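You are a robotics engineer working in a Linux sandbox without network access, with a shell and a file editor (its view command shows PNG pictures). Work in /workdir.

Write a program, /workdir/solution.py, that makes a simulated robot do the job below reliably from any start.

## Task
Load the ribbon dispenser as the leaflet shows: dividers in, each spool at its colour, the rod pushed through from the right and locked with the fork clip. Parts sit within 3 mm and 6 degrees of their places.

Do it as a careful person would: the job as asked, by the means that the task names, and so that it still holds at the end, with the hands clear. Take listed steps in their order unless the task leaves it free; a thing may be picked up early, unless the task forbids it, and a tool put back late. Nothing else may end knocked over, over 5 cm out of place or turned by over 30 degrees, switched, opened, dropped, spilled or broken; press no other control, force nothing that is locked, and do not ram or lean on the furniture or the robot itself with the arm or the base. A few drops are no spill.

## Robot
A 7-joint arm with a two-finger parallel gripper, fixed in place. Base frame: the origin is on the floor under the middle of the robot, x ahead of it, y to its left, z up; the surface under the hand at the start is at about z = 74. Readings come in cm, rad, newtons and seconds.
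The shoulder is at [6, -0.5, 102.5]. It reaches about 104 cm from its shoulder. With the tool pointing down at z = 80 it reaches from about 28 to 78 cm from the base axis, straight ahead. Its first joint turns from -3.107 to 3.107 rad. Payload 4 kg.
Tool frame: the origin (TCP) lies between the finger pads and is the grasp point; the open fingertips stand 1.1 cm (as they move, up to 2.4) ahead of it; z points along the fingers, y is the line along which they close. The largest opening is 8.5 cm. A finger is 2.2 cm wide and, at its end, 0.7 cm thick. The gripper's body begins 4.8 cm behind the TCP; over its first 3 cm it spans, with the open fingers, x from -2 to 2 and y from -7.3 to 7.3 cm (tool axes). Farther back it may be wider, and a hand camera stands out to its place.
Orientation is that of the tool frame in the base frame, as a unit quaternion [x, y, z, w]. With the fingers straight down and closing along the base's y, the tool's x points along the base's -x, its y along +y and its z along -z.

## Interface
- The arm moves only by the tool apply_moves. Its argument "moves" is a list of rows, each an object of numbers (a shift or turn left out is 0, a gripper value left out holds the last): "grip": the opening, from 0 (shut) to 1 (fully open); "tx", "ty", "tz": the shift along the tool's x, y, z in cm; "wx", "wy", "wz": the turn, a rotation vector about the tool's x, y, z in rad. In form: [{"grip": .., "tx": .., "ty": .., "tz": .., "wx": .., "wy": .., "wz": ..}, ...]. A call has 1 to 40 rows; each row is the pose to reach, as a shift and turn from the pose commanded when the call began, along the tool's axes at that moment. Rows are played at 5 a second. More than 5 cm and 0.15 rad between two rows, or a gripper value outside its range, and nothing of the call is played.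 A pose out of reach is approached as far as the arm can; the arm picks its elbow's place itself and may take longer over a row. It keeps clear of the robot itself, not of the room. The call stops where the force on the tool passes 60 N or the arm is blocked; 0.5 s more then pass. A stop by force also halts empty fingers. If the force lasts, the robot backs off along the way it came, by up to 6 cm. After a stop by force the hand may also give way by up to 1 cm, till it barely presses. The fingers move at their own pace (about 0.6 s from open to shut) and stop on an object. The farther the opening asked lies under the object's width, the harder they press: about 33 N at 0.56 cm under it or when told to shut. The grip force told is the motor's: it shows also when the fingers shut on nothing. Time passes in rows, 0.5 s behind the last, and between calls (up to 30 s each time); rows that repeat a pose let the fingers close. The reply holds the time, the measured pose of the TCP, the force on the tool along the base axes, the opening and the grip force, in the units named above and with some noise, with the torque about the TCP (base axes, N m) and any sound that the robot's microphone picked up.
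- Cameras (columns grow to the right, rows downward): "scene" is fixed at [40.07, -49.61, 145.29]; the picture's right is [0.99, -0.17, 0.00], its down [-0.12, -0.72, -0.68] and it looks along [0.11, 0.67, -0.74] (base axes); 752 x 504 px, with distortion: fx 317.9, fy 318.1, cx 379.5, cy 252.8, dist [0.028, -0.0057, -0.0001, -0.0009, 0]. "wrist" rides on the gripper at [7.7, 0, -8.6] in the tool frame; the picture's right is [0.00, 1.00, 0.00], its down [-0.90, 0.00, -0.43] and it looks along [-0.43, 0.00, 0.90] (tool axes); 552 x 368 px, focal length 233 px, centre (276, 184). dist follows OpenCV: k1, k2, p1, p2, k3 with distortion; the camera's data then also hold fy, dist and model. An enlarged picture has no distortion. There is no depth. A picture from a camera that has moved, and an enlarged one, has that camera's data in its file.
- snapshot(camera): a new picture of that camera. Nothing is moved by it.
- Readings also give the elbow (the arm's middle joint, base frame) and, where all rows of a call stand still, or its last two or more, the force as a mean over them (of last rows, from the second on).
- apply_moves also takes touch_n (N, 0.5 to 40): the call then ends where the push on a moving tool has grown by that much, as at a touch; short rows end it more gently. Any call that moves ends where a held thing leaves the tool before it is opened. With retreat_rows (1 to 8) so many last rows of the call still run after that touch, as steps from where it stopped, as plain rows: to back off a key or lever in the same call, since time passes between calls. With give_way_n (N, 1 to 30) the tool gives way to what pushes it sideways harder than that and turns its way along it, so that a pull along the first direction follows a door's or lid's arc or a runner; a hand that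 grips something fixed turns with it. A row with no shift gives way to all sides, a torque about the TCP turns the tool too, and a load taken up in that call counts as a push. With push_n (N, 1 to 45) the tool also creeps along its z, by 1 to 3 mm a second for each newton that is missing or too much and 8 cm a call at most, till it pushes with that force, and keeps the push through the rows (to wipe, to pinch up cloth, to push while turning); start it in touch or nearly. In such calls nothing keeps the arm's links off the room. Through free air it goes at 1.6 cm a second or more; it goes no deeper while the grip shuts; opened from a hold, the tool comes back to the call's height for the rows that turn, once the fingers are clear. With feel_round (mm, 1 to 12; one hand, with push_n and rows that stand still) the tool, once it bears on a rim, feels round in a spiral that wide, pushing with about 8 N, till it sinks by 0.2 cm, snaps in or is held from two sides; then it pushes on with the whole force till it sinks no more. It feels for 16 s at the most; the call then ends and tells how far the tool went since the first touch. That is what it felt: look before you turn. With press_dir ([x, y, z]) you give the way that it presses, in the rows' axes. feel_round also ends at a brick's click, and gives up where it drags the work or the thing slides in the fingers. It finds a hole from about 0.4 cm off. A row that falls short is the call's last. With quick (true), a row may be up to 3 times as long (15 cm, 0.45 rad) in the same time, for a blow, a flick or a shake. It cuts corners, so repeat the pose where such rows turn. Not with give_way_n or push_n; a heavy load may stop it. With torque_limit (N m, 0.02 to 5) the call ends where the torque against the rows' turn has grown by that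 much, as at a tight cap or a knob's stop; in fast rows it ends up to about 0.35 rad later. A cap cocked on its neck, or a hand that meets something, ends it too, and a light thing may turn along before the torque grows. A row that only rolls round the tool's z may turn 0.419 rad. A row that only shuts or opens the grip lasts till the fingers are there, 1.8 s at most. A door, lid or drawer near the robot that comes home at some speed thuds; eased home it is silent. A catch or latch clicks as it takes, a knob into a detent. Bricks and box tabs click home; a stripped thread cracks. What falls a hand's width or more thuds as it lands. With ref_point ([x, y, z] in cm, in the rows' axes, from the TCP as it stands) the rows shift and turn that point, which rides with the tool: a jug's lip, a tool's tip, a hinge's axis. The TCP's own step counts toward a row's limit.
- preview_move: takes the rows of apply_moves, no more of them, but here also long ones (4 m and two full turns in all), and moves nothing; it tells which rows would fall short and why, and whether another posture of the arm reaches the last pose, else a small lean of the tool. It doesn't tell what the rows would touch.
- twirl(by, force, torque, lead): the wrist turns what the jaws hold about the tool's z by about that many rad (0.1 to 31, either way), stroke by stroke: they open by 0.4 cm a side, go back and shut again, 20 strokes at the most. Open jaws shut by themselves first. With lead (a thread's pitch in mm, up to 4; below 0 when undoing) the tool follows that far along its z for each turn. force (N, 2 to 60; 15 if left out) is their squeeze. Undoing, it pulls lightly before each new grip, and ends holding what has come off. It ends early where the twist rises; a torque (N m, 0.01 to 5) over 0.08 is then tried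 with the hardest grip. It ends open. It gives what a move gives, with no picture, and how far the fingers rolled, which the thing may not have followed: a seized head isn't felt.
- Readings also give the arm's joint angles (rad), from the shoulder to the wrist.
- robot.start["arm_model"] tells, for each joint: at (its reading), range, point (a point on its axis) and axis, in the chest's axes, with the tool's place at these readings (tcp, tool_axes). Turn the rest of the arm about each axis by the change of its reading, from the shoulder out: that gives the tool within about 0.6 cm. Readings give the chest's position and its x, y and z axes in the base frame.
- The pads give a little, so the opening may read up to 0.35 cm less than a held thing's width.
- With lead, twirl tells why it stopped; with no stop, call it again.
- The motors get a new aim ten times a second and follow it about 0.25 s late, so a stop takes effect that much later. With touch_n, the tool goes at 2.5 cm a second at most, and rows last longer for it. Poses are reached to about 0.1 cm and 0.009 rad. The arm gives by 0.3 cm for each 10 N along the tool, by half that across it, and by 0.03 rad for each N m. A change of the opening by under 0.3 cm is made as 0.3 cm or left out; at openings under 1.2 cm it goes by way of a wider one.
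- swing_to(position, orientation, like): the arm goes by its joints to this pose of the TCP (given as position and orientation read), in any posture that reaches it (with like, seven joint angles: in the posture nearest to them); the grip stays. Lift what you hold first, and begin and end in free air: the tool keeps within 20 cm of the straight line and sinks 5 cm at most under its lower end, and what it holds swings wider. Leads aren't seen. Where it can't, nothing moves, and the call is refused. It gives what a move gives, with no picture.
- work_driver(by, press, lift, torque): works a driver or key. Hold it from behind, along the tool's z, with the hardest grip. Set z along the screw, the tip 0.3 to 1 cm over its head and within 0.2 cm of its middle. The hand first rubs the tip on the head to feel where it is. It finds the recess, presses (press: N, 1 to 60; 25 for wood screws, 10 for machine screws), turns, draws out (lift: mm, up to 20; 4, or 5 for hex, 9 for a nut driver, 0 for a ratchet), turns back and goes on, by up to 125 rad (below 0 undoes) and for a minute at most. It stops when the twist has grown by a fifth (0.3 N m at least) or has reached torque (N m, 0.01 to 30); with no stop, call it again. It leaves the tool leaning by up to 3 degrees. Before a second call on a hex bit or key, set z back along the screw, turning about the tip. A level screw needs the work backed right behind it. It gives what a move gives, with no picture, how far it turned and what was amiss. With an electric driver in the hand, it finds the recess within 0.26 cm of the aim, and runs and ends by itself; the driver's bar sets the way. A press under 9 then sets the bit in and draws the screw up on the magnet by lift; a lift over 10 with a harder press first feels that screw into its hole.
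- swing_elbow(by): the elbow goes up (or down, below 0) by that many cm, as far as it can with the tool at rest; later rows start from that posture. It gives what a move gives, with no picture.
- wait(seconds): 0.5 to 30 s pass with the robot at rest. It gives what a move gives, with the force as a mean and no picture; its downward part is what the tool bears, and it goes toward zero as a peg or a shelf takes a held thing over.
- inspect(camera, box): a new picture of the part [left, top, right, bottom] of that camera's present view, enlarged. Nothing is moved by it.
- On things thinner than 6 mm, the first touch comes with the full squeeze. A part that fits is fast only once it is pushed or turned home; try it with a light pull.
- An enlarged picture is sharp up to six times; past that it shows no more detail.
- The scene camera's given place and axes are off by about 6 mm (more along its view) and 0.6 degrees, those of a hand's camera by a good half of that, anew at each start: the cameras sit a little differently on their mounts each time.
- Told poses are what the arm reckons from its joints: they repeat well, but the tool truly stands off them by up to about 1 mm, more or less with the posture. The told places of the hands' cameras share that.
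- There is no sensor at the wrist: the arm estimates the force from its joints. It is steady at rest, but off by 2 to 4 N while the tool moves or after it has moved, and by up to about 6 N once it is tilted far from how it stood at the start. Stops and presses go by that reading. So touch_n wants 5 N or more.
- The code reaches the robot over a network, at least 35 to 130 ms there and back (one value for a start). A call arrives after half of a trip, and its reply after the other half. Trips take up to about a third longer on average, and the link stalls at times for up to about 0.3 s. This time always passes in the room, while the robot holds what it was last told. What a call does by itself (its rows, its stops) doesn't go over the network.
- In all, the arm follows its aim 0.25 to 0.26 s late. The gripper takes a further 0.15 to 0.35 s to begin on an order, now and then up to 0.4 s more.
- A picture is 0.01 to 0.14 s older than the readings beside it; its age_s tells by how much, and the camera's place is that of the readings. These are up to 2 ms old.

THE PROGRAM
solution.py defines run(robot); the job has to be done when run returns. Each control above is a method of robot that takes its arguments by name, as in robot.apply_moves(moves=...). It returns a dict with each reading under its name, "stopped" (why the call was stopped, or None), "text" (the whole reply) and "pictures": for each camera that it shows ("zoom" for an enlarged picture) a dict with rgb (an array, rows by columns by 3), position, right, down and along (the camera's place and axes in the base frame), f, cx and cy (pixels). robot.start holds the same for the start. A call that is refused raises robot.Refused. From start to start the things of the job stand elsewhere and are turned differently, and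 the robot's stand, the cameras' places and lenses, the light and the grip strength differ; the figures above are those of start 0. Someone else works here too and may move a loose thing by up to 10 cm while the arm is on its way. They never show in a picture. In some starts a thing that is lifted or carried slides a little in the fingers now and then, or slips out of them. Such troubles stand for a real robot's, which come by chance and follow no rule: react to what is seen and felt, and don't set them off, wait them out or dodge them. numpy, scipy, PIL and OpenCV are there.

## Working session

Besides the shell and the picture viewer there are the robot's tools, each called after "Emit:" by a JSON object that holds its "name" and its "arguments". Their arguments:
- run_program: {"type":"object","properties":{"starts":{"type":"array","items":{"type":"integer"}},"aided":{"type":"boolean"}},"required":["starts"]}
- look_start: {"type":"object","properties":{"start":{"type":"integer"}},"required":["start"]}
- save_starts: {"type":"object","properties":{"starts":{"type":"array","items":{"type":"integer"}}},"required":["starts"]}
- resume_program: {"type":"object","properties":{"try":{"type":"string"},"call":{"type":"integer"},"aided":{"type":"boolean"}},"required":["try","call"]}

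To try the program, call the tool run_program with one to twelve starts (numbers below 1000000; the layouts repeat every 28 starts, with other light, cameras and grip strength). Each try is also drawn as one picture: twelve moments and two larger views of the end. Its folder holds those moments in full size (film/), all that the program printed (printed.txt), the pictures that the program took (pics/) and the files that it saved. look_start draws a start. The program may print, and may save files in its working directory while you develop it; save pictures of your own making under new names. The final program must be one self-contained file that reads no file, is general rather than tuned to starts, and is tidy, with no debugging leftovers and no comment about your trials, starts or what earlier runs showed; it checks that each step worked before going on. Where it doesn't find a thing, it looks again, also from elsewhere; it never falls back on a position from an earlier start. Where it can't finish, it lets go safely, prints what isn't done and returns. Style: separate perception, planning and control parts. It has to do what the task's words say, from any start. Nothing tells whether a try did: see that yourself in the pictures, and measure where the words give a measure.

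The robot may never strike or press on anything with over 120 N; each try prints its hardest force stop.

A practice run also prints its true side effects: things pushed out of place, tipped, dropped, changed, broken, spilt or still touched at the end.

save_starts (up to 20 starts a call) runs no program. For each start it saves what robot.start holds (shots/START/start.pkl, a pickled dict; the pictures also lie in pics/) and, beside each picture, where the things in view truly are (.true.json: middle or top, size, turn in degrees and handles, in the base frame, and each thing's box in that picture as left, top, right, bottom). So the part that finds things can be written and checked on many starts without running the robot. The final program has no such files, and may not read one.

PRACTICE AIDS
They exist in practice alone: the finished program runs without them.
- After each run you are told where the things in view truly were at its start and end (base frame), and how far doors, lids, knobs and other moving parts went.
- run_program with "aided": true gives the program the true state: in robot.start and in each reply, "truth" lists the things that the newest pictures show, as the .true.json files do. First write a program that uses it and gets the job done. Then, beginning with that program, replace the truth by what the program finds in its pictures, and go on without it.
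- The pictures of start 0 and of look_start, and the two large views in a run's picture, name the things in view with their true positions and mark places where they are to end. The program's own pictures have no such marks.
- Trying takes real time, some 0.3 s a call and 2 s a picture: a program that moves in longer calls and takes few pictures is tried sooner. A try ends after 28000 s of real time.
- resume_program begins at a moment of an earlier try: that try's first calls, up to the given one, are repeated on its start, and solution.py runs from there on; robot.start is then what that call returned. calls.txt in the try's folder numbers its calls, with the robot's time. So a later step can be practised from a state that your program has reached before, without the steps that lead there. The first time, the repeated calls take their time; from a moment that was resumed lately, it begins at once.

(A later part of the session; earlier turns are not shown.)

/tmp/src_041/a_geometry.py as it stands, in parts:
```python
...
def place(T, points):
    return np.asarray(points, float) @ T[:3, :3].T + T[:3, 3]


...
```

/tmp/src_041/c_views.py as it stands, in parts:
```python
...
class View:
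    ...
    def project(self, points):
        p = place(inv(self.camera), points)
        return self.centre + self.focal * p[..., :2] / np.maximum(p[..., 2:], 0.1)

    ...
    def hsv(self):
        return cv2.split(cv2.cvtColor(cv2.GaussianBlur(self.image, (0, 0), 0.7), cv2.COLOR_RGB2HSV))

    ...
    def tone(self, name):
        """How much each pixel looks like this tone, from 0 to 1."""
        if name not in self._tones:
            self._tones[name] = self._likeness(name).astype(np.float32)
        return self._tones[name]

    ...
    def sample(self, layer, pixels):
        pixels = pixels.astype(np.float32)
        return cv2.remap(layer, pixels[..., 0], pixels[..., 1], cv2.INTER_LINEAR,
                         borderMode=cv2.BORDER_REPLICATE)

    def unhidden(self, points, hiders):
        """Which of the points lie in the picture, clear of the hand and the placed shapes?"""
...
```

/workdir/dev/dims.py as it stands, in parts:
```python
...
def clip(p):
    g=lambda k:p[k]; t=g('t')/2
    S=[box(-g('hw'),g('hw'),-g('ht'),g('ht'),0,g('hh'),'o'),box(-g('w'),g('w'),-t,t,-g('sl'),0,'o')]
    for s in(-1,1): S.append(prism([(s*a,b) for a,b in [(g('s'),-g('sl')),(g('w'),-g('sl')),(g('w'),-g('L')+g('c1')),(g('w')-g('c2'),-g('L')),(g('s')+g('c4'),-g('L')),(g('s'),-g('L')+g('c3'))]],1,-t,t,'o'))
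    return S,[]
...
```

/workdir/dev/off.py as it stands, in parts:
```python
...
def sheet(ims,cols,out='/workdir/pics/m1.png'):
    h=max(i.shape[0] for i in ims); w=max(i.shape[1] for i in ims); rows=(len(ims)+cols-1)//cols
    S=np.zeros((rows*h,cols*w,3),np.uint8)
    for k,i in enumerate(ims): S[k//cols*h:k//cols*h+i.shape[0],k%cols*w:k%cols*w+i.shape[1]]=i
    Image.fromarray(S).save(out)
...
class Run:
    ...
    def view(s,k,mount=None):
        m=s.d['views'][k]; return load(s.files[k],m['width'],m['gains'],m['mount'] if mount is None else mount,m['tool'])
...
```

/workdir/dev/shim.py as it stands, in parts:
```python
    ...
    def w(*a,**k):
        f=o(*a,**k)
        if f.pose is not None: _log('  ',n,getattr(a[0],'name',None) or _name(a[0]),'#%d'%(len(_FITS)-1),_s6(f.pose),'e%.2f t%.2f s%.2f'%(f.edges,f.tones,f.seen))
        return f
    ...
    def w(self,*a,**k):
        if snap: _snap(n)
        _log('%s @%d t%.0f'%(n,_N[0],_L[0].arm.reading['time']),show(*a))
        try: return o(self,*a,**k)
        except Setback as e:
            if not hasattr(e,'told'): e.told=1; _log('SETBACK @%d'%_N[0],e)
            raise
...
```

View /workdir/runs/042_start524/film.png

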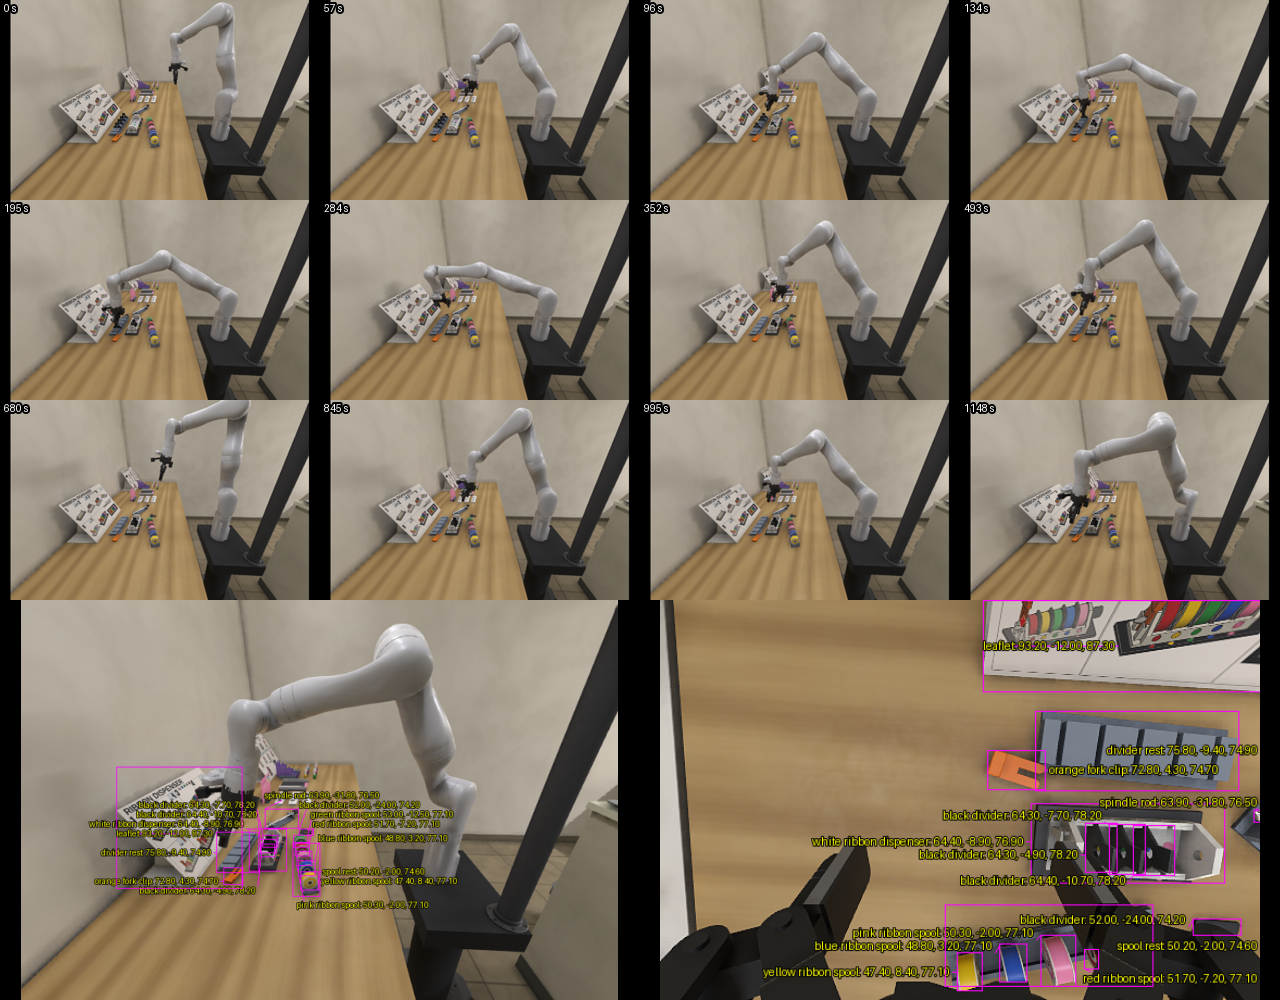

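```bash
cd /workdir && sed -n '/^let_go @178/,/^take_stock @187/p' runs/042_start524/log.txt | cut -c1-200; cat dev/off.py; cat src/e_find.py
```

```text
let_go @178 t304 lean 20 left [0.02 -0.02 -0.00 | 0.0 -0.0 0.3]
   fit#160 measure divider [23] d [0.01 0.02 -0.05 | 0.6 0.2 0.4] e0.88 t0.89 s1.00
   fit#161 measure divider [23] d [0.00 -0.00 0.00 | 0.0 -0.0 0.0] e0.88 t0.89 s1.00
pick @182 t308 divider
   fit#163 measure divider [24, 25] d [0.01 0.07 0.01 | -0.2 -0.1 0.5] e0.48 t0.18 s1.00
   fit#164 measure divider [25] d [0.01 -0.03 0.00 | -0.0 0.0 -0.0] e0.48 t0.19 s1.00
SETBACK @186 the divider is not where it should be
take_stock @187 t315 
"""offline helpers"""
import glob,json,sys,time,pickle,os
sys.path.insert(0,'/workdir')
exec(''.join(open(f).read() for f in sorted(glob.glob('/workdir/src/*.py'))))
from PIL import Image
np.set_printoptions(precision=2,suppress=True,linewidth=160)
def load(png,width=8.5,gains=None,mount=CAMERA_MOUNT,tool=None):
    j=json.load(open(png[:-4]+'.json')); rgb=np.array(Image.open(png).convert('RGB'))
    cam=pose(Rotation.from_matrix(np.c_[j['right'],j['down'],j['along']]).as_matrix(),j['position'])
    if gains is None: gains=wood_gains(rgb)
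    v=View((rgb*gains/255).astype(np.float32),j['f'],(j['cx']-.5,j['cy']-.5),cam@inv(CAMERA_MOUNT) if tool is None else tool,width,mount); v.gains=gains
    return v
def overlay(view,items,scale=1,hiders=()):
    im=cv2.resize(np.clip(view.image*255,0,255).astype(np.uint8),None,fx=scale,fy=scale,interpolation=cv2.INTER_CUBIC)
    cols=[(0,255,0),(255,0,255),(0,255,255),(255,255,0),(255,0,0)]
    for k,(s,T) in enumerate(items):
        t=Trace(view,s,T,[h for h in list(hiders)+list(items) if h[1] is not T],2000)
        for p in (t.pixels+.5)*scale-.5: cv2.circle(im,(int(p[0]*8),int(p[1]*8)),7,cols[k%5],-1,cv2.LINE_AA,3)
    return im
def sheet(ims,cols,out='/workdir/pics/m1.png'):
    h=max(i.shape[0] for i in ims); w=max(i.shape[1] for i in ims); rows=(len(ims)+cols-1)//cols
    S=np.zeros((rows*h,cols*w,3),np.uint8)
    for k,i in enumerate(ims): S[k//cols*h:k//cols*h+i.shape[0],k%cols*w:k%cols*w+i.shape[1]]=i
    Image.fromarray(S).save(out)
def show6(T): d=difference(T); return np.r_[d[:3],np.degrees(d[3:])]
def tone_picture(v):
    pal=dict(wood=(120,90,40),white=(255,255,255),grey=(110,130,150),black=(0,0,0),red=(255,0,0),orange=(255,140,0),yellow=(255,255,0),green=(0,200,0),blue=(0,0,255),pink=(255,130,220))
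    L=np.stack([v.tone(t)*(1.05 if t=='black' else 1) for t in pal]+[np.full(v.image.shape[:2],0.4)]); return np.array(list(pal.values())+[(0,255,255)],np.uint8)[L.argmax(0)]
SH=dict(dispenser=DISPENSER,divider=DIVIDER,rod=ROD,clip=CLIP,rack=RACK,spool_rest=SPOOL_REST,rod_rest=ROD_REST,**SPOOLS)
class Run:
    def __init__(s,name):
        s.dir=glob.glob(f'/workdir/runs/{name}*')[0]; s.d=pickle.load(open(s.dir+'/dev.pkl','rb'))
        s.files=[f for f in sorted(glob.glob(s.dir+'/pics/*.png'),key=lambda f:int(os.path.basename(f).split('_')[0])) if not os.path.basename(f).startswith('000_')]
        s.files=s.files[-len(s.d['views']):] if len(s.files)>len(s.d['views']) else s.files
    def view(s,k,mount=None):
        m=s.d['views'][k]; return load(s.files[k],m['width'],m['gains'],m['mount'] if mount is None else mount,m['tool'])
    def fit(s,n):
        f=dict(s.d['fits'][n]); f['shape']=SH[f['shape']]; f['hiders']=[(SH[a],T) for a,T in f['hiders'] if a in SH]; f['vs']=[s.view(k) for k in f['views']]; return f
    def show(s,n,scale=1,both=False):
        f=s.fit(n); return [overlay(v,[(f['shape'],f['pose'])]+([(f['shape'],f['T'])] if both else []),scale,f['hiders']) for v in f['vs']]
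    def refit(s,n,slack=None):
        f=s.fit(n); return fit_shape(f['shape'],f['T'],f['vs'],f['slack'] if slack is None else slack,f['hiders'],f['frame'])
def scene_of(S):
    sc=Scene()
    for t,p in zip(sc.fixtures+[sc.leaflet]+sc.parts,S['poses']): t.pose=p
    if S['leaf'] is not None: sc.leaflet.shape=Shape([Solid(S['leaf'][:4],S['leaf'][4:],'print')],step=2.0)
    sc.bay_colours=S['colours']; sc.bare_spots=S['bare'].astype(float)
    if S['in_hand'] is not None: sc.in_hand=sc.parts[S['in_hand']]
    return sc
def state(R,call): return [s for s in R.d['states'] if s['call']==call][-1]


# --------------------------------------------------------------------------
# Perception, part 3: finding things
# --------------------------------------------------------------------------

ON_TABLE = leeway(0.8, 0.8, 0.05, 0, 0, 5)
NEAR_BY = leeway(0.5, 0.5, 0.1, 0, 0, 2)
END_ON = leeway(0.4, 0.1, 0.3, 0, 0, 1.5)  # for the dispenser seen along its length
FREE = leeway(0.7, 0.7, 0.7, 12, 12, 12)
SLACK_IN_HAND = {"divider": leeway(0.6, 0.08, 0.6, 2, 10, 2), "spool": leeway(0.6, 0.08, 0.8, 0, 10, 3),
                 "rod": leeway(0.5, 0.08, 0.6, 0.7, 7, 1.5), "clip": leeway(0.6, 0.08, 0.6, 2, 10, 2)}
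ASKEW = leeway(0.4, 0.1, 0.4, 10, 10, 8)
EDGE_ON_WIDTH = 0.7  # an opening under which the camera sees a held part only edge on
EDGE_ON = leeway(0.15, 0.1, 0.15, 0, 1, 0)  # for a divider held by its faces, which shows too little for more
SLACK_IN_SEAT = {"divider": leeway(0.1, 0.15, 0.5, 6, 3, 2), "spool": leeway(0.1, 0.15, 0.5, 5, 0, 3),
                 "rod": leeway(0.04, 0.6, 0.04, 0.2, 0, 0.2), "clip": leeway(0.06, 0.06, 0.8, 1, 1, 1)}
IN_GUIDE = leeway(0.15, 0.15, 0.8, 2, 2, 2)  # for the clip, which its guide holds upright
LEAST_EDGES = 0.33  # the share of its outline that a fixture has to show
LEAST_EDGES_AND_TONES = {"divider": [(0.35, 0.6), (0.52, 0.3)],  # a glare can turn its flat face grey
                         "spool": [(0.4, 0.3)], "rod": [(0.38, 0.6)], "clip": [(0.38, 0.1)]}
FINEST_SCALE = 36  # pixels per cm


def is_convincing(part, fit, strictness=1.0):
    return any(fit.edges > strictness * edges and fit.tones > tones for edges, tones in LEAST_EDGES_AND_TONES[part.kind])


def laid_flat(part, T):
    """The pose in which a flat part lies on the table that is nearest to this one."""
    flat = turn(EZ, heading(T[:3, 2]) + 90) @ LYING[part.kind] @ turn(EZ, 0 if T[2, 1] > 0 else 180)
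    x, y, _ = place(T, part.shape.middle) - place(flat, part.shape.middle)
    return shift(x, y, TABLE_Z) @ flat


def grounded(part, T, views, hiders):
    """The pose of a part on the table; its height, and its tilt if it lies free, are surer than the views."""
    flat, height = laid_flat(part, T), place(T, part.shape.corners)[:, 2].min() - TABLE_Z
    lies_free = abs(T[2, 1]) > 0.96 and clearance(part.shape, raised(flat, 0.4), hiders) > 0.35
    if height > (0.8 if lies_free else 0.25):
        return T
    T = flat if lies_free else raised(T, -height)
    level_frame = shift(*place(T, part.shape.middle))
    return fit_shape(part.shape, T, views, leeway(0.3, 0.3, 0, 0, 0, 2), hiders, level_frame).pose


def slack_of(part, along, degrees):
    """The leeway of a part, which has none about the axis of a round one."""
    swing = degrees * min(4 / part.shape.radius, 1)
    return leeway(along, along, along, swing, 0 if part.kind in ("spool", "rod") else degrees, swing)


def surround(thing, margin):
    """The corners of a box round a thing."""
    return place(thing.pose, list(product(*zip(thing.shape.low - margin, thing.shape.high + margin))))


def facing_like(T, earlier):
    """A pose or its half turn, whichever lies nearer to an earlier one."""
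    return T if earlier is None or T[:3, 0] @ earlier[:3, 0] > 0 else T @ turn(EZ, 180)


def cover(view, placed, margin=0.0, tone=None):
    """The pixels of the hand and of the placed shapes, or of what in them may pass for a tone."""
    def may_pass(solid):
        return int(tone is None or solid.tone in (tone, "print") or (solid.tone, tone) == ("dark", "black"))

    canvas = view.paint(*view.hand)
    canvas = cv2.dilate(canvas, np.ones((3, 3), np.uint8), iterations=int(view.focal / 80))
    things = np.zeros_like(canvas)
    for shape, T in placed:
        things |= view.paint(shape, T, value=may_pass)
    grow = int(margin * view.focal / max(view.eye[2] - TABLE_Z, 5))
    return (canvas | cv2.dilate(things, np.ones((2 * grow + 1, 2 * grow + 1), np.uint8))) > 0


def blobs(view, tone, explained, least_width):
    """Middles and areas (cm2 at table height) of the unexplained patches of a tone."""
    scale = view.focal / max(view.eye[2] - TABLE_Z, 5)
    mask = ((view.tone(tone) > 0.5) & ~explained).astype(np.uint8)
    disc = cv2.getStructuringElement(cv2.MORPH_ELLIPSE, (max(int(least_width * scale), 2),) * 2)
    mask = cv2.morphologyEx(mask, cv2.MORPH_OPEN, disc)
    _, labels = cv2.connectedComponents(cv2.dilate(mask, np.ones((int(scale) | 1,) * 2, np.uint8)))
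    found = []
    for label in range(1, labels.max() + 1):
        rows, columns = np.nonzero((labels == label) & (mask > 0))
        found.append((np.array([columns.mean(), rows.mean()]), len(rows) / scale ** 2))
    return found


def explained(view, placed, tone):
    """The pixels in which a tone is no news: on things that have it, or where a grey thing is merely dim."""
    known = cover(view, placed, 0.2, tone)
    return known | (cover(view, placed, 0.2, "grey") & (view.hsv[2] > 0.24)) if tone == "black" else known


def sightings(views, tone, placed):
    """Points in the room, with areas, where the views show patches of a tone that nothing placed explains."""
    found, known = [], [explained(view, placed, tone) for view in views]
    layers = [cv2.blur(view.tone(tone) * ~hidden, (5, 5)) for view, hidden in zip(views, known)]
    for view, hidden in zip(views, known):
        for pixel, area in blobs(view, tone, hidden, 0.5):
            points = np.array([view.at_height(pixel, TABLE_Z + h) for h in np.arange(0.3, 9, 0.3)])
            votes = 0.3 * np.exp(-(points[:, 2] - TABLE_Z) / 4)
            for other, layer in zip(views, layers):
                if other is not view:
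                    votes += other.sample(layer, other.project(points)[None])[0]
            found.append((np.average(points, axis=0, weights=np.maximum(votes - 0.8 * votes.max(), 0)), area))
    return found


class Matcher:
    """Slides a shape over one view, near a point. Nothing counts where hidden, and no tone where known."""

    def __init__(self, view, tone, near, around, pixels_per_cm, hidden, known):
        self.view = view = view.reduced(pixels_per_cm / view.pixels_per_cm(near))
        self.scale = view.pixels_per_cm(near)
        self.around = int(around * self.scale)
        hidden, known = (cv2.resize(mask.astype(np.uint8), tuple(view.size), interpolation=cv2.INTER_NEAREST) > 0
                         for mask in (hidden, known))
        layers = np.dstack([np.minimum(view.tone(tone) - 0.4, ~known), view.grain])
        layers[hidden] = 0
        self.border = self.around + int(25 * self.scale)
        self.layers = np.pad(layers, [(self.border,) * 2] * 2 + [(0, 0)])

    def best(self, shape, T):
        """The score of the best slide, and the pixel where it puts the shape's middle."""
        ring = max(int(0.7 * self.scale), 2)
        pixels = self.view.project(place(T, shape.corners))
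        first, last = np.floor(pixels.min(0)).astype(int) - ring - 1, np.ceil(pixels.max(0)).astype(int) + ring + 2
        (left, top), (right, bottom) = first + self.border - self.around, last + self.border + self.around
        if min(left, top) < 0 or right > self.layers.shape[1] or bottom > self.layers.shape[0]:
            return -1.0, pixels.mean(0)
        canvas = self.view.paint(shape, T, np.zeros((last - first)[::-1], np.uint8), first,
                                 lambda solid: {"metal": 1, "mixed": 2}.get(solid.tone, 4))
        inside = np.maximum(canvas, 1) - 1
        outside = (cv2.dilate(inside, np.ones((2 * ring + 1,) * 2, np.uint8)) > 0) & (canvas == 0)
        outline = edge_directions(cv2.GaussianBlur((canvas > 0).astype(np.float32), (0, 0), 0.7), 0.2)
        pattern = np.dstack([inside / max(inside.sum(), 1) - 0.7 * outside / max(outside.sum(), 1),
                             outline / np.linalg.norm(outline, axis=2).sum()])
        scores = cv2.matchTemplate(self.layers[top:bottom, left:right], pattern.astype(np.float32), cv2.TM_CCORR)
        _, score, _, corner = cv2.minMaxLoc(scores)
        return score, self.view.project(place(T, shape.middle)) + corner - self.around


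def standing_poses(shape, matcher, near):
    """Poses in which a shape may stand on the table near a point, the likeliest first."""
    guesses = []
    for yaw in range(0, 180, 5):
        T = shift(near[0], near[1], TABLE_Z) @ turn(EZ, yaw)
        middle = place(T, shape.middle)
        score, pixel = matcher.best(shape, T)
        guesses.append((score, moved(T, matcher.view.at_height(pixel, middle[2]) - middle)))
    return [T for _, T in sorted(guesses, key=lambda guess: -guess[0])]


def find_fixture(shape, views, placed, may_stand_at):
    """Where a thing of this shape stands on the table, among the patches that are not yet explained."""
    guesses = []
    for view in views:
        hidden = cover(view, placed, 0.3)
        for pixel, area in blobs(view, "mixed", hidden, 1.0):
            near = view.at_height(pixel, TABLE_Z + 1)
            if area > 15 and may_stand_at(near):
                matcher = Matcher(view, "mixed", near, min(3 + area / 25, 16), 3.0, hidden, hidden)
                guesses += distinct(shape, standing_poses(shape, matcher, near), 2, 1.5)
    fits = [fit_shape(shape, T, views, ON_TABLE, placed) for T in guesses if may_stand_at(T[:3, 3])]
    return max(fits, key=lambda fit: fit.edges * min(fit.tones, 0.5) * np.sqrt(fit.seen), default=Fit(None))


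def gap_between(shape, T, U):
    """How far the corners of a shape in one pose lie from those in the other."""
    corners = shape.corners[::max(len(shape.corners) // 80, 1)]
    return np.linalg.norm(place(T, corners)[:, None] - place(U, shape.corners), axis=2).min(1).max()


def distinct(shape, poses, count, apart):
    kept = []
    for T in poses:
        if all(gap_between(shape, T, U) > apart for U in kept):
            kept.append(T)
            if len(kept) == count:
                break
    return kept


def crossing(views, pixels, fallback):
    """The point nearest to the rays through these pixels."""
    A, b = 1e-3 * np.eye(3), 1e-3 * fallback
    for view, pixel in zip(views, pixels):
        ray = unit(view.at_height(pixel, TABLE_Z) - view.eye)
        across = np.eye(3) - np.outer(ray, ray)
        A, b = A + across, b + across @ view.eye
    return np.linalg.solve(A, b)


def novelty(shape, T, tone, views, placed):
    """The share of the tone within a placed shape's outline that belongs to none of the others."""
    shown = [view.tone(tone) * view.paint(shape, T) for view in views]
    new = [layer * ~cover(view, placed, 0.1, tone) for view, layer in zip(views, shown)]
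    return np.sum(new) / (np.sum(shown) + 1)


def find_loose(shape, tone, attitudes, views, near, placed):
    """The pose of a part that lies in any of the attitudes with its patch of tone near a point."""
    twins = [(other, U) for other, U in placed if other is shape]
    matchers = [Matcher(view, tone, near, 2.5, 5.0, cover(view, twins), explained(view, placed, tone))
                for view in views]
    patch = np.mean([solid.middle for solid in shape.solids if solid.tone != "metal"], axis=0)
    guesses = []
    for R in attitudes:
        T = moved(R, near - place(R, patch))
        scores, pixels = zip(*(matcher.best(shape, T) for matcher in matchers))
        middle = place(T, shape.middle)
        middle_seen = crossing([matcher.view for matcher in matchers], pixels, middle)
        miss = max(np.linalg.norm(m.view.project(middle_seen) - p) / m.scale for m, p in zip(matchers, pixels))
        T = moved(T, middle_seen - middle)
        sunk = max(TABLE_Z - 0.5 - place(T, shape.corners)[:, 2].min(), 0)
        guesses.append((np.mean(scores) - 0.3 * miss - 0.1 * sunk, T))
    guesses = [T for _, T in sorted(guesses, key=lambda guess: -guess[0])]
    slack = FREE * np.r_[1, 1, 1, [min(4 / shape.radius, 1)] * 3]
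    fits = [fit_shape(shape, T, views, slack, placed) for T in distinct(shape, guesses, 6, 0.9)]
    best = max(fits, key=lambda fit: fit.quality * min(fit.seen, 0.6) + min(clearance(shape, fit.pose, placed) + 0.3, 0)
               + min(novelty(shape, fit.pose, tone, views, placed) - 0.5, 0))
    best = best_free(shape, [best, fit_shape(shape, best.pose, views, slack, placed)], placed)
    return best if best.edges and novelty(shape, best.pose, tone, views, placed) > 0.3 else Fit(None)


def best_free(shape, fits, placed):
    """The best of the fits that are not a second sight of something known."""
    return max((fit for fit in fits if not overlaps(shape, fit.pose, placed)),
               key=lambda fit: fit.quality, default=Fit(None))


def find_seated(part, seats, views, placed):
    """The pose of a part that sits in one of the seats."""
    def likeness(T):
        points = place(T, part.shape.skin[part.shape.skin_tone == part.tone])
        return np.prod([view.sample(view.tone(part.tone), view.project(points)[None]).mean() for view in views])

    likely = [T for T in sorted(seats, key=likeness, reverse=True)[:4] if likeness(T) > 0.05]
    slack = IN_GUIDE if part.kind == "clip" else slack_of(part, 0.6, 6)
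    return best_free(part.shape, [fit_shape(part.shape, T, views, slack, placed) for T in likely], placed)


def tip_shown(view, T):
    """How well a view shows the groove near the rod's tip, and the sides that lead up to it."""
    trace = Trace(view, ROD, T, (), 2000)
    along, crosswise = place(inv(T), trace.points)[:, 1], np.abs(trace.normal[:, 1]) > 0.4
    groove, sides = crosswise & (along > ROD_LENGTH - 2.7), ~crosswise & (along > ROD_LENGTH - 6.5)
    if groove.sum() < 5 or not sides.any():
        return 0.0
    where, strength = trace.steps(4, 3)
    hits = np.max(strength * np.exp(-0.5 * (where / 1.3) ** 2), axis=1)
    return hits[groove].mean() * np.sqrt(hits[sides].mean() + 0.1)


def fit_held_rod(T, views, pivot):
    """The rod's even sides do not tell how it has swung between the pads, so its tip is sought."""
    for swings in (np.arange(-12, 12, 0.25), np.arange(-2, 2, 0.125)):
        poses = [pivot @ turn(EY, swing) @ turn(EZ, aside) @ inv(pivot) @ T
                 for swing in swings for aside in (-0.3, 0, 0.3)]
        T = max(poses, key=lambda U: sum(tip_shown(view, U) for view in views))
        fit = fit_shape(ROD, T, views, leeway(0.2, 0.05, 0.2, 0.4, 0.6, 0.6), frame=pivot)
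        T = fit.pose
    return fit if max(tip_shown(view, T) for view in views) > 0.2 else Fit(T)


def dot_votes(views, dispenser, rows):
    """For each bay and colour, how well the bay's dots in these rows show that colour."""
    votes = np.zeros((len(BAY_Y), len(COLOURS)))
    for view, (x, z) in product(views, rows):
        points = place(dispenser, [(x, y, z) for y in BAY_Y])
        seen = view.unhidden(points, [(DISPENSER, dispenser)])
        for k, colour in enumerate(COLOURS):
            votes[:, k] += seen * view.sample(view.tone(colour), view.project(points)[None])[0]
    return votes


def dots_shown(views, dispenser):
    """How well the views show dots on what this pose makes the dispenser's front."""
    return dot_votes(views, dispenser, FRONT_DOTS).sum()


def bay_colours(views, dispenser):
    """The colour of each bay, or None if its dots do not tell."""
    votes = dot_votes(views, dispenser, FRONT_DOTS + FLOOR_DOTS)
    bays, colours = linear_sum_assignment(-votes)
    return [COLOURS[k] for k in colours] if np.sum(votes[bays, colours] > 1) >= len(bays) - 1 else None


def find_backdrop(view):
    """The leaflet at the back, as a slab that leans away from the long line where the table's wood ends."""
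    _, labels = cv2.connectedComponents((view.tone("wood") > 0.5).astype(np.uint8))
    table = labels == 1 + np.bincount(labels.ravel(), minlength=2)[1:].argmax()
    feet = np.array([view.at_height(np.array([column, row]), TABLE_Z)
                     for column, row in enumerate(table.argmax(0)) if row > 0]).reshape(-1, 3)
    for x in np.arange(60, 95, 0.5):
        line = feet[np.abs(feet[:, 0] - x) < 1]
        if len(set(np.round(line[:, 1]))) > 30:
            foot = np.median(line[:, 0])
            ends = feet[np.abs(feet[:, 0] - foot) < 1.5, 1]
            side = np.array([(-0.5, 0), (20, 0), (20, 32), (15, 32)]) + (foot, TABLE_Z)
            return Shape([prism(side, 1, ends.min() - 1, ends.max() + 1, "print")], step=2.0)
    return None


def bare_table(views, on_bench):
    """The points of the table, a cm apart, that one of the views shows as plain wood."""
    points = np.array([p for p in product(range(25, 90), range(-60, 61), [TABLE_Z]) if on_bench(p)])
    return points[np.any([view.unhidden(points, [])
                          & (view.sample(view.tone("wood"), view.project(points)[None])[0] > 0.5)
                          for view in views], axis=0)]


def facing(normal, spin):
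    """A pose whose y is the normal, spun about it."""
    y = unit(normal)
    x = unit(np.cross(y, EZ)) if abs(y[2]) < 0.999 else EX
    return pose(np.c_[x, y, np.cross(x, y)]) @ turn(EY, spin)


def directions(elevation, count, sweep=360):
    e, a = np.radians(elevation), np.radians(np.arange(count) * sweep / count)
    return list(np.c_[np.cos(e) * np.cos(a), np.cos(e) * np.sin(a), np.full(count, np.sin(e))])


def attitudes(kind):
    """The ways a part may lie: first those on a level top, then those leaning on something."""
    if kind == "rod":
        return [[facing(d, 0) for e in slopes for d in directions(e, 90)]
                for slopes in ((-3,), (-26, -18, -10, -3, 5, 13, 21, 29))]
    edgeways = directions(0, 12, 180)
    leaning = directions(70, 8) + directions(50, 12) + directions(25, 14)
    if kind == "spool":
        return [[facing(d, 0) for d in [EZ] + edgeways + leaning]]
    return [[facing(EZ, spin) for spin in range(0, 360, 10)],
            [facing(d, spin) for d in [EZ] + edgeways + leaning for spin in range(0, 360, 20)]]
```

```bash
cd /workdir && cat src/c_views.py src/d_fit.py
```

```text
# --------------------------------------------------------------------------
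# Perception, part 1: pictures of the hand's camera and the tones in them
# --------------------------------------------------------------------------

CAMERA_MOUNT = pose(np.array([[0, 1, 0], [-0.9023, 0, -0.4311], [-0.4311, 0, 0.9023]]).T,
                    (7.7, 0, -8.6))
WOOD_RGB = np.array([190, 150, 95]) / 255
# tone: (hue from, hue to, saturation from, saturation to), under a light that shows WOOD_RGB
CHROMA = {"red": (-9, 10, 0.5, 2), "orange": (11, 38, 0.48, 2), "yellow": (41, 66, 0.54, 2),
          "green": (85, 165, 0.3, 2), "blue": (195, 250, 0.4, 2), "pink": (-50, -3, 0.2, 0.6),
          "wood": (22, 52, 0.31, 0.68)}
VAGUE_TONES = ("mixed", "metal")


def ramp(x, zero, one):
    return np.clip((x - zero) / (one - zero), 0, 1)


def wood_gains(rgb):
    """Channel gains that give the table, which fills most of the picture, its usual colour."""
    pixels = cv2.blur(rgb[:220], (5, 5)).reshape(-1, 3) / 255
    red, green, blue = pixels.T
    woody = (red > 0.25) & (blue < 0.85 * red) & (blue > 0.2 * red) & (green > 1.08 * blue)
    if woody.mean() < 0.1:
        return np.ones(3)
    unclipped = woody & (red <= max(0.93, np.percentile(red[woody], 10)))
    gains = np.median(WOOD_RGB / WOOD_RGB[1] * green[unclipped, None] / pixels[unclipped], axis=0)
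    return gains * WOOD_RGB[1] / np.median(green[woody])


def edge_directions(image, faint):
    """Two layers that tell the direction of the edge at each pixel, whichever side is brighter."""
    gx, gy = (np.atleast_3d(cv2.Sobel(image, cv2.CV_32F, k, 1 - k, scale=1 / 8)) for k in (1, 0))
    xx, yy, xy = (gx * gx).sum(2), (gy * gy).sum(2), (gx * gy).sum(2)
    return np.dstack([xx - yy, 2 * xy]) / (xx + yy + faint ** 2)[..., None]


class View:
    """One picture, with the places of the camera and of the hand when it was taken."""

    def __init__(self, image, focal, centre, tool, width, mount):
        self.image, self.focal, self.centre = image, focal, np.asarray(centre, float)
        self.tool, self.width, self.camera = tool, width, tool @ mount
        self.size = np.array(image.shape[1::-1])
        self._tones = {}

    @property
    def eye(self):
        return self.camera[:3, 3]

    @property
    def hand(self):
        return fingers_shape(self.width), self.tool

    def project(self, points):
        p = place(inv(self.camera), points)
        return self.centre + self.focal * p[..., :2] / np.maximum(p[..., 2:], 0.1)

    def shows(self, pixels, border=3):
        return np.all((pixels > border) & (pixels < self.size - 1 - border), axis=-1)

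    def at_height(self, pixel, z):
        """The point at height z that is seen in this pixel."""
        ray = self.camera[:3, :3] @ np.r_[(pixel - self.centre) / self.focal, 1]
        return self.eye + ray * (z - self.eye[2]) / min(ray[2], -0.05)

    def pixels_per_cm(self, point):
        return self.focal / max(place(inv(self.camera), point)[2], 1.0)

    def reduced(self, factor):
        if factor > 0.9:
            return self
        image = cv2.resize(self.image, None, fx=factor, fy=factor, interpolation=cv2.INTER_AREA)
        return View(image, self.focal * factor, (self.centre + 0.5) * factor - 0.5,
                    self.tool, self.width, inv(self.tool) @ self.camera)

    @cached_property
    def shades(self):
        """The picture on a scale on which edges count alike in light and in shade."""
        return np.sqrt(cv2.GaussianBlur(self.image, (0, 0), 0.7) + 0.02)

    @cached_property
    def hsv(self):
        return cv2.split(cv2.cvtColor(cv2.GaussianBlur(self.image, (0, 0), 0.7), cv2.COLOR_RGB2HSV))

    @cached_property
    def grain(self):
        return edge_directions(self.shades, 0.025)

    def tone(self, name):
        """How much each pixel looks like this tone, from 0 to 1."""
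        if name not in self._tones:
            self._tones[name] = self._likeness(name).astype(np.float32)
        return self._tones[name]

    def _likeness(self, name):
        hue, saturation, value = self.hsv
        if name in CHROMA:
            first, last, least, most = CHROMA[name]
            off = np.abs((hue - (first + last) / 2 + 180) % 360 - 180) - (last - first) / 2
            like = (ramp(off, 2.5, -2.5) * ramp(saturation, least - 0.05, least + 0.05)
                    * ramp(saturation, most + 0.05, most - 0.05) * ramp(value, 0.1, 0.2))
            if name == "orange":  # redder and richer than wood, which itself grows so in the shade
                warmth = (saturation - 0.5) / 0.1 + (35 - hue) / 4
                return like * ramp(warmth - 3 * ramp(value, 0.72, 0.5), 0.9, 1.7)
            return like * (1 - self.tone("orange")) if name == "wood" else like
        plain = ramp(saturation * ramp(value, 0.05, 0.3), 0.42, 0.3)
        if name == "black":
            return plain * ramp(value, 0.52, 0.34)
        if name in ("grey", "dark"):
            return ramp(saturation, 0.32, 0.22) * ramp(value, 0.1, 0.2) * ramp(value, 0.95, 0.8)
        if name == "white":
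            return ramp(saturation, 0.38, 0.28) * ramp(value, 0.45, 0.65)
        return 1 - self.tone("wood")

    def paint(self, shape, T, canvas=None, origin=(0, 0), value=lambda solid: 1):
        """Draw a placed shape's solids, the far ones first."""
        canvas = np.zeros(self.image.shape[:2], np.uint8) if canvas is None else canvas
        eye = place(inv(T), self.eye)
        for solid in sorted(shape.solids, key=lambda s: -np.abs(s.middle - eye) @ (0.001, 0.001, 1)):
            pixels = np.clip(self.project(place(T, solid.corners)) - origin, -2000, 2000)
            hull = cv2.convexHull(np.round(pixels * 8).astype(np.int32))
            cv2.fillConvexPoly(canvas, hull, value(solid), shift=3)
        return canvas

    def sample(self, layer, pixels):
        pixels = pixels.astype(np.float32)
        return cv2.remap(layer, pixels[..., 0], pixels[..., 1], cv2.INTER_LINEAR,
                         borderMode=cv2.BORDER_REPLICATE)

    def unhidden(self, points, hiders):
        """Which of the points lie in the picture, clear of the hand and the placed shapes?"""
        seen = self.shows(self.project(points))
        for shape, T in [self.hand, *hiders]:
            if seen.any():
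                back = inv(T)
                seen[seen] = ~shape.blocks(place(back, points[seen]), place(back, self.eye))
        return seen


# --------------------------------------------------------------------------
# Perception, part 2: fitting a shape's edges to pictures
# --------------------------------------------------------------------------

class Trace:
    """The visible edges of a placed shape in one view, and the steps of shade across them."""

    def __init__(self, view, shape, T, hiders, most=500):
        self.view = view
        towards = place(inv(T), view.eye) - shape.point
        first, second = (np.sum(n * towards, 1) > 0 for n in (shape.n1, shape.n2))
        outline = (first != second) & shape.convex
        drawn = np.where(shape.sharp, first | second | (~shape.convex & (shape.tone != "line")), outline)
        index = np.flatnonzero(drawn & view.shows(view.project(place(T, shape.point))))
        index = index[np.random.default_rng(0).permutation(len(index))[:2 * most]]
        lifted = place(T, shape.point[index] + 0.04 * shape.away[index])
        index = index[view.unhidden(lifted, [(shape, T), *hiders])][:most]
        self.points, self.outline, self.tone = place(T, shape.point[index]), outline[index], shape.tone[index]
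        self.pixels = view.project(self.points)
        along, away = (view.project(place(T, shape.point[index] + 0.01 * d[index])) - self.pixels
                       for d in (shape.along, shape.away))
        self.normal = unit(along)[:, ::-1] * (1, -1)
        self.normal[np.sum(self.normal * away, 1) < 0] *= -1

    def __len__(self):
        return len(self.points)

    def slopes(self, frame):
        """Pixels that each edge moves for a small shift and turn of the shape in this frame."""
        R = self.view.camera[:3, :3]
        p = (self.points - self.view.eye) @ R
        pull = np.c_[self.normal, -np.sum(self.normal * p[:, :2], 1) / p[:, 2]]
        pull = (pull * self.view.focal / p[:, 2:]) @ R.T @ frame[:3, :3]
        return np.c_[pull, np.cross(place(inv(frame), self.points), pull)]

    def steps(self, reach, count):
        """Offsets and strengths of the clearest steps within reach pixels of each edge."""
        offsets = np.arange(-reach - 3, reach + 4)
        line = self.pixels[:, None] + offsets[:, None] * self.normal[:, None]
        aside = self.normal[:, None, ::-1] * (1, -1)
        shades = sum(self.view.sample(self.view.shades, line + k * aside) for k in (-2, 0, 2)) / 3
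        rise = np.linalg.norm(shades[:, 2:] - shades[:, :-2], axis=2)[:, 1:-1]
        before, middle, after = rise[:, :-2], rise[:, 1:-1], rise[:, 2:]
        peak = (middle > before) & (middle >= after) & self.view.shows(line[:, 3:-3], 1)
        where = offsets[3:-3] + (after - before) / np.maximum(4 * middle - 2 * (before + after), 1e-6) * peak
        strength = peak * middle ** 2 / (middle ** 2 + 0.05 ** 2)
        for tone in set(self.tone[self.outline]) - set(VAGUE_TONES):
            rows = self.outline & (self.tone == tone)
            likeness = self.view.sample(self.view.tone(tone), line[rows])
            strength[rows] *= (0.4 + 0.6 * likeness[:, :-6]) * (1 - 0.25 * likeness[:, 6:])
        best = np.argsort(-strength, axis=1)[:, :count]
        return np.take_along_axis(where, best, 1), np.take_along_axis(strength, best, 1)


def search_steps(slopes, where, strength, reach):
    """The motion, within -1 to 1 on each axis, that lays most edges on steps."""
    rng = np.random.default_rng(0)
    grid, rows = np.arange(-reach, reach + 0.5, 0.5), np.arange(len(slopes))
    size = np.sqrt(np.mean(slopes ** 2, axis=0))
    trials = rng.uniform(-1, 1, (2500, len(size))) * rng.uniform(0.3, 1, (2500, 1)) ** 0.5
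    for blur in np.geomspace(max(reach / 8, 1.5), 1.0, 5):
        table = np.max(strength[..., None] * np.exp(-0.5 * ((grid - where[..., None]) / blur) ** 2), axis=1)
        columns = np.clip(np.round((trials @ slopes.T + reach) * 2), 0, len(grid) - 1).astype(int)
        score = table[rows, columns].mean(1) * (1 - 0.04 * np.sum(trials ** 2, 1))
        leaders = trials[np.argsort(-score)[:40]]
        scatter = np.minimum(0.8 * blur / np.maximum(size, 1e-6), 0.25)
        trials = np.clip(np.repeat(leaders, 25, 0) + rng.normal(size=(1000, len(size))) * scatter, -1, 1)
        trials[::25] = leaders
    return leaders[0] * (size > 0)


def settle_steps(slopes, where, strength, so_far):
    """A robust least squares motion onto the nearest steps, held back by what was known."""
    motion, rows = np.zeros(slopes.shape[1]), np.arange(len(slopes))
    for blur in (2.0, 1.5, 1.2, 1.0, 0.8, 0.8):
        pull = strength * np.exp(-0.5 * ((where - (slopes @ motion)[:, None]) / blur) ** 2)
        best = pull.argmax(1)
        weighted = slopes * pull[rows, best, None] / 4
        motion = np.linalg.solve(weighted.T @ slopes + np.eye(len(motion)),
                                 weighted.T @ where[rows, best] - so_far)
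    return motion


def leeway(x, y, z, about_x, about_y, about_z):
    """How far a pose may be off along (cm) and about (degrees) the axes of a frame."""
    return np.r_[x, y, z, np.radians([about_x, about_y, about_z])]


@dataclass
class Fit:
    pose: np.ndarray
    edges: float = 0.0
    tones: float = 0.0
    seen: float = 0.0

    @property
    def quality(self):
        return self.edges * self.tones


def judge(shape, T, views, hiders=()):
    """How well do the outline and the tones of a placed shape agree with the views?"""
    hits, likeness, areas, whole = [], [], [], 1e-6
    for view in views:
        trace = Trace(view, shape, T, hiders)
        if trace.outline.any():
            where, strength = trace.steps(4, 3)
            blur = max(1.2, 0.04 * view.pixels_per_cm(T[:3, 3]))
            hits += list(np.max(strength * np.exp(-0.5 * (where / blur) ** 2), axis=1)[trace.outline])
        eye = place(inv(T), view.eye)
        area = np.sum(unit(eye - shape.skin) * shape.skin_normal, 1)
        lifted = shape.skin + 0.03 * shape.skin_normal
        front = (area > 0) & ~np.isin(shape.skin_tone, VAGUE_TONES)
        front[front] = ~shape.blocks(lifted[front], eye)
        whole += area[front].sum()
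        front[front] = view.unhidden(place(T, lifted[front]), hiders)
        for tone in set(shape.skin_tone[front]):
            rows = front & (shape.skin_tone == tone)
            likeness += list(view.sample(view.tone(tone), view.project(place(T, shape.skin[rows]))[None])[0])
            areas += list(area[rows])
    if len(hits) < 8 or len(areas) < 3:
        return Fit(T)
    return Fit(T, float(np.mean(hits)), float(np.average(likeness, weights=areas)), sum(areas) / whole)


def fit_shape(shape, T, views, slack, hiders=(), frame=None):
    """Move a placed shape onto its edges in the views, within a slack about its middle or a frame."""
    frame = T @ shift(*shape.middle) if frame is None else frame
    local, so_far = inv(frame) @ T, np.zeros(6)
    for share in (1.0, 0.3, 0, 0):
        traces = [t for t in (Trace(v, shape, frame @ local, hiders, 250 if share else 500)
                              for v in views) if len(t)]
        if sum(map(len, traces)) < 12:
            return Fit(T)
        slopes = np.vstack([t.slopes(frame) for t in traces]) * slack
        reach = int(np.clip(share * np.percentile(np.linalg.norm(slopes, axis=1), 90) + 3, 5, 70))
        where, strength = map(np.vstack, zip(*(t.steps(reach, 7) for t in traces)))
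        if share:
            motion = share * search_steps(share * slopes, where, strength, reach)
        else:
            motion = settle_steps(slopes, where, strength, so_far)
        frame, so_far = frame @ nudge(motion * slack), so_far + motion
    return judge(shape, frame @ local, views, hiders)


def calibrate_mount(mount, dispenser, views, hiders):
    """The camera's true place on the hand and the dispenser's pose, from views with the hand turned apart."""
    slack = np.r_[leeway(0.4, 0.4, 0.5, 0.5, 0.5, 0.5), leeway(0.5, 0.5, 0, 0.15, 0.15, 2)]
    so_far, dispenser = np.zeros(12), on_table(dispenser)
    apparent = [fit_shape(DISPENSER, dispenser, [view], leeway(1.2, 1.2, 1.2, 0.7, 0.7, 2), hiders) for view in views]
    for reach in (None, 8, 5, 5, 5):
        traces = [Trace(view, DISPENSER, dispenser, hiders) for view in views]
        slopes = np.vstack([np.c_[-t.slopes(t.view.camera), t.slopes(dispenser)] for t in traces]) * slack
        if reach is None:
            offsets = [t.slopes(dispenser) @ difference(inv(dispenser) @ fit.pose) for t, fit in zip(traces, apparent)]
            weighted = slopes.T * np.repeat([fit.edges ** 8 for fit in apparent], [len(t) for t in traces])
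            motion = np.linalg.solve(weighted @ slopes + np.eye(12), weighted @ np.concatenate(offsets))
        else:
            motion = settle_steps(slopes, *map(np.vstack, zip(*(t.steps(reach, 7) for t in traces))), so_far)
        so_far += motion
        mount, dispenser = mount @ nudge((motion * slack)[:6]), dispenser @ nudge((motion * slack)[6:])
        for view in views:
            view.camera = view.tool @ mount
    return mount, dispenser
```

```bash
cd /workdir && cat > /tmp/v1.py <<'EOF'
exec(open('/workdir/dev/off.py').read())
R=Run('042_start524')
ims=[]
for k in (23,24,25):
    v=R.view(k); ims.append(np.clip(v.image*255,0,255).astype(np.uint8))
print([f['views'] for f in R.d['fits'][300:301]])
for k in R.d['fits'][300]['views']+[R.d['fits'][187]['views'][0]]:
    v=R.view(k); ims.append(np.clip(v.image*255,0,255).astype(np.uint8))
for k in (23,24,25):
    v=R.view(k); T=R.d['fits'][160]['pose']; p=v.project(place(T,[(1.8,0,1.5)]))[0].astype(int); print(k,v.image[p[1],p[0]],[a[p[1],p[0]] for a in v.hsv],v.eye)
sheet([cv2.resize(i,(500,333)) for i in ims],3)
EOF
python3 /tmp/v1.py
```

```text
[[36, 37]]
23 [0.36 0.35 0.33] [np.float32(27.88645), np.float32(0.08080402), np.float32(0.35995418)] [ 63.65 -19.22  90.27]
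24 [0.49 0.46 0.45] [np.float32(20.14892), np.float32(0.0683274), np.float32(0.4947434)] [ 49.69 -28.37  95.22]
25 [0.49 0.47 0.45] [np.float32(31.70633), np.float32(0.065480076), np.float32(0.4894492)] [ 54.65 -18.5   95.27]
```

View /workdir/pics/m1.png

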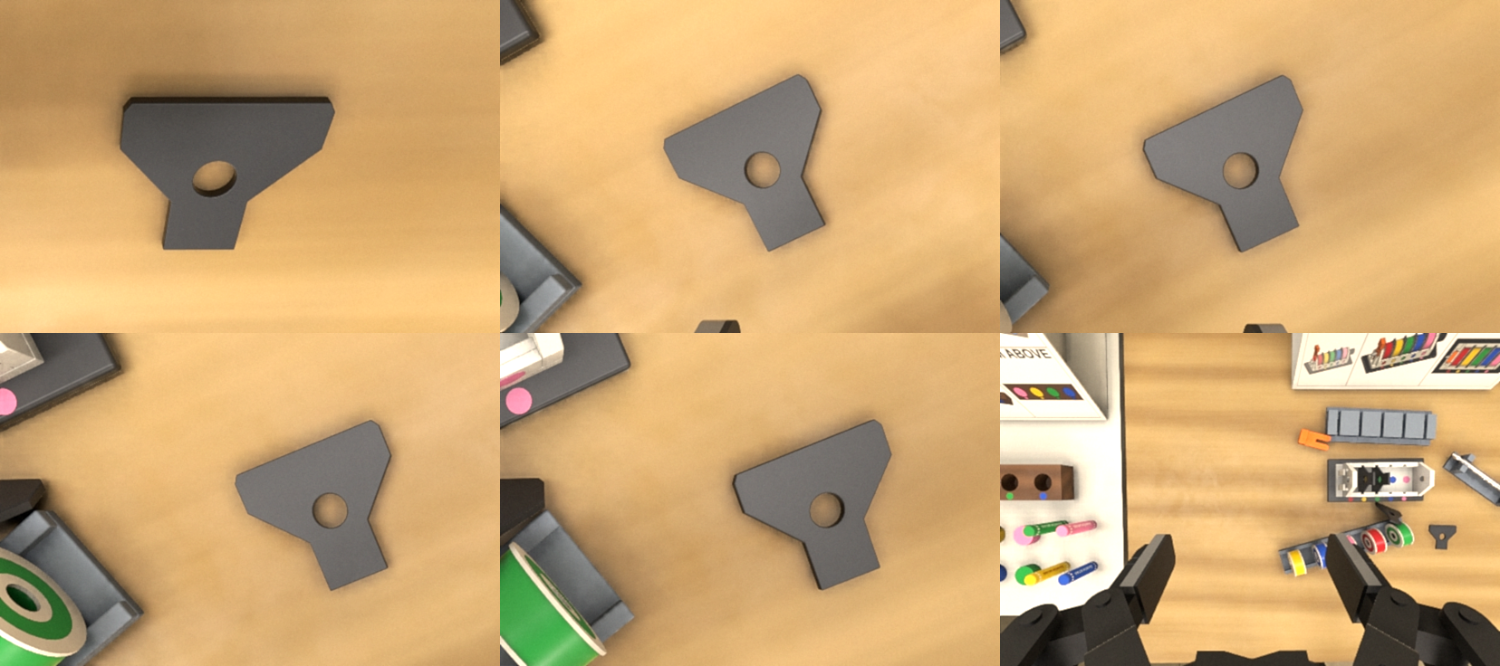

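```bash
cd /workdir && cat > /tmp/v2.py <<'EOF'
exec(open('/workdir/dev/off.py').read())
def woodv(v):
    h,s,val=v.hsv; w=v.tone('wood')>0.5
    return (np.median(val[w]) if w.mean()>0.05 else np.nan), w.mean()
rows=[]
for d in sorted(glob.glob('/workdir/runs/*/dev.pkl')):
    name=d.split('/')[-2]
    if name<'020': continue
    try: R=Run(name)
    except Exception as e: continue
    seen=set()
    for n,f in enumerate(R.d['fits']):
        if f['shape']=='divider' and f['who']=='measure' and abs(f['pose'][2,1])>0.8 and f['q'][0]>0.4:
            for k in f['views']:
                if k in seen: continue
                seen.add(k)
                try: v=R.view(k)
                except Exception: continue
                T=f['pose']; y=0.18*np.sign(T[2,1])
                pts=place(T,[(x,y,z) for x in (-2,-1,0,1,2) for z in (0.6,1.2)]+[(0,y,5),(0.6,y,5.5)])
                ok=v.unhidden(pts,[])
                if ok.sum()<4: continue
                p=v.project(pts[ok])[None]
                val=np.median(v.sample(v.hsv[2],p)); sat=np.median(v.sample(v.hsv[1],p)); w,share=woodv(v)
                rows.append((name,k,val,sat,w,share,val/w))
rows.sort(key=lambda r:-r[2])
print(len(rows))
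for r in rows[:45]: print(r[0],r[1],np.round(r[2:],2))
print(np.nanpercentile([r[6] for r in rows],[5,25,50,75,90,95,100]))
EOF
OMP_NUM_THREADS=1 python3 /tmp/v2.py
```

```text
13
042_start524 25 [0.51 0.06 0.88 0.89 0.58]
042_start524 24 [0.49 0.06 0.95 0.87 0.51]
042_start524 102 [0.44 0.07 0.8  0.31 0.54]
042_start524 106 [0.43 0.07 0.81 0.92 0.54]
042_start524 21 [0.42 0.09 0.79 0.63 0.53]
042_start524 100 [0.41 0.08 0.83 0.32 0.5 ]
042_start524 104 [0.41 0.07 0.86 0.87 0.47]
042_start524 20 [0.4  0.07 0.79 0.67 0.51]
042_start524 105 [0.39 0.07 0.78 0.9  0.5 ]
042_start524 19 [0.39 0.08 0.87 0.65 0.45]
042_start524 101 [0.38 0.08 0.77 0.32 0.49]
042_start524 107 [0.36 0.12 0.79 0.88 0.46]
042_start524 23 [0.34 0.07 0.86 0.88 0.4 ]
[0.43 0.47 0.5  0.53 0.54 0.56 0.58]
```

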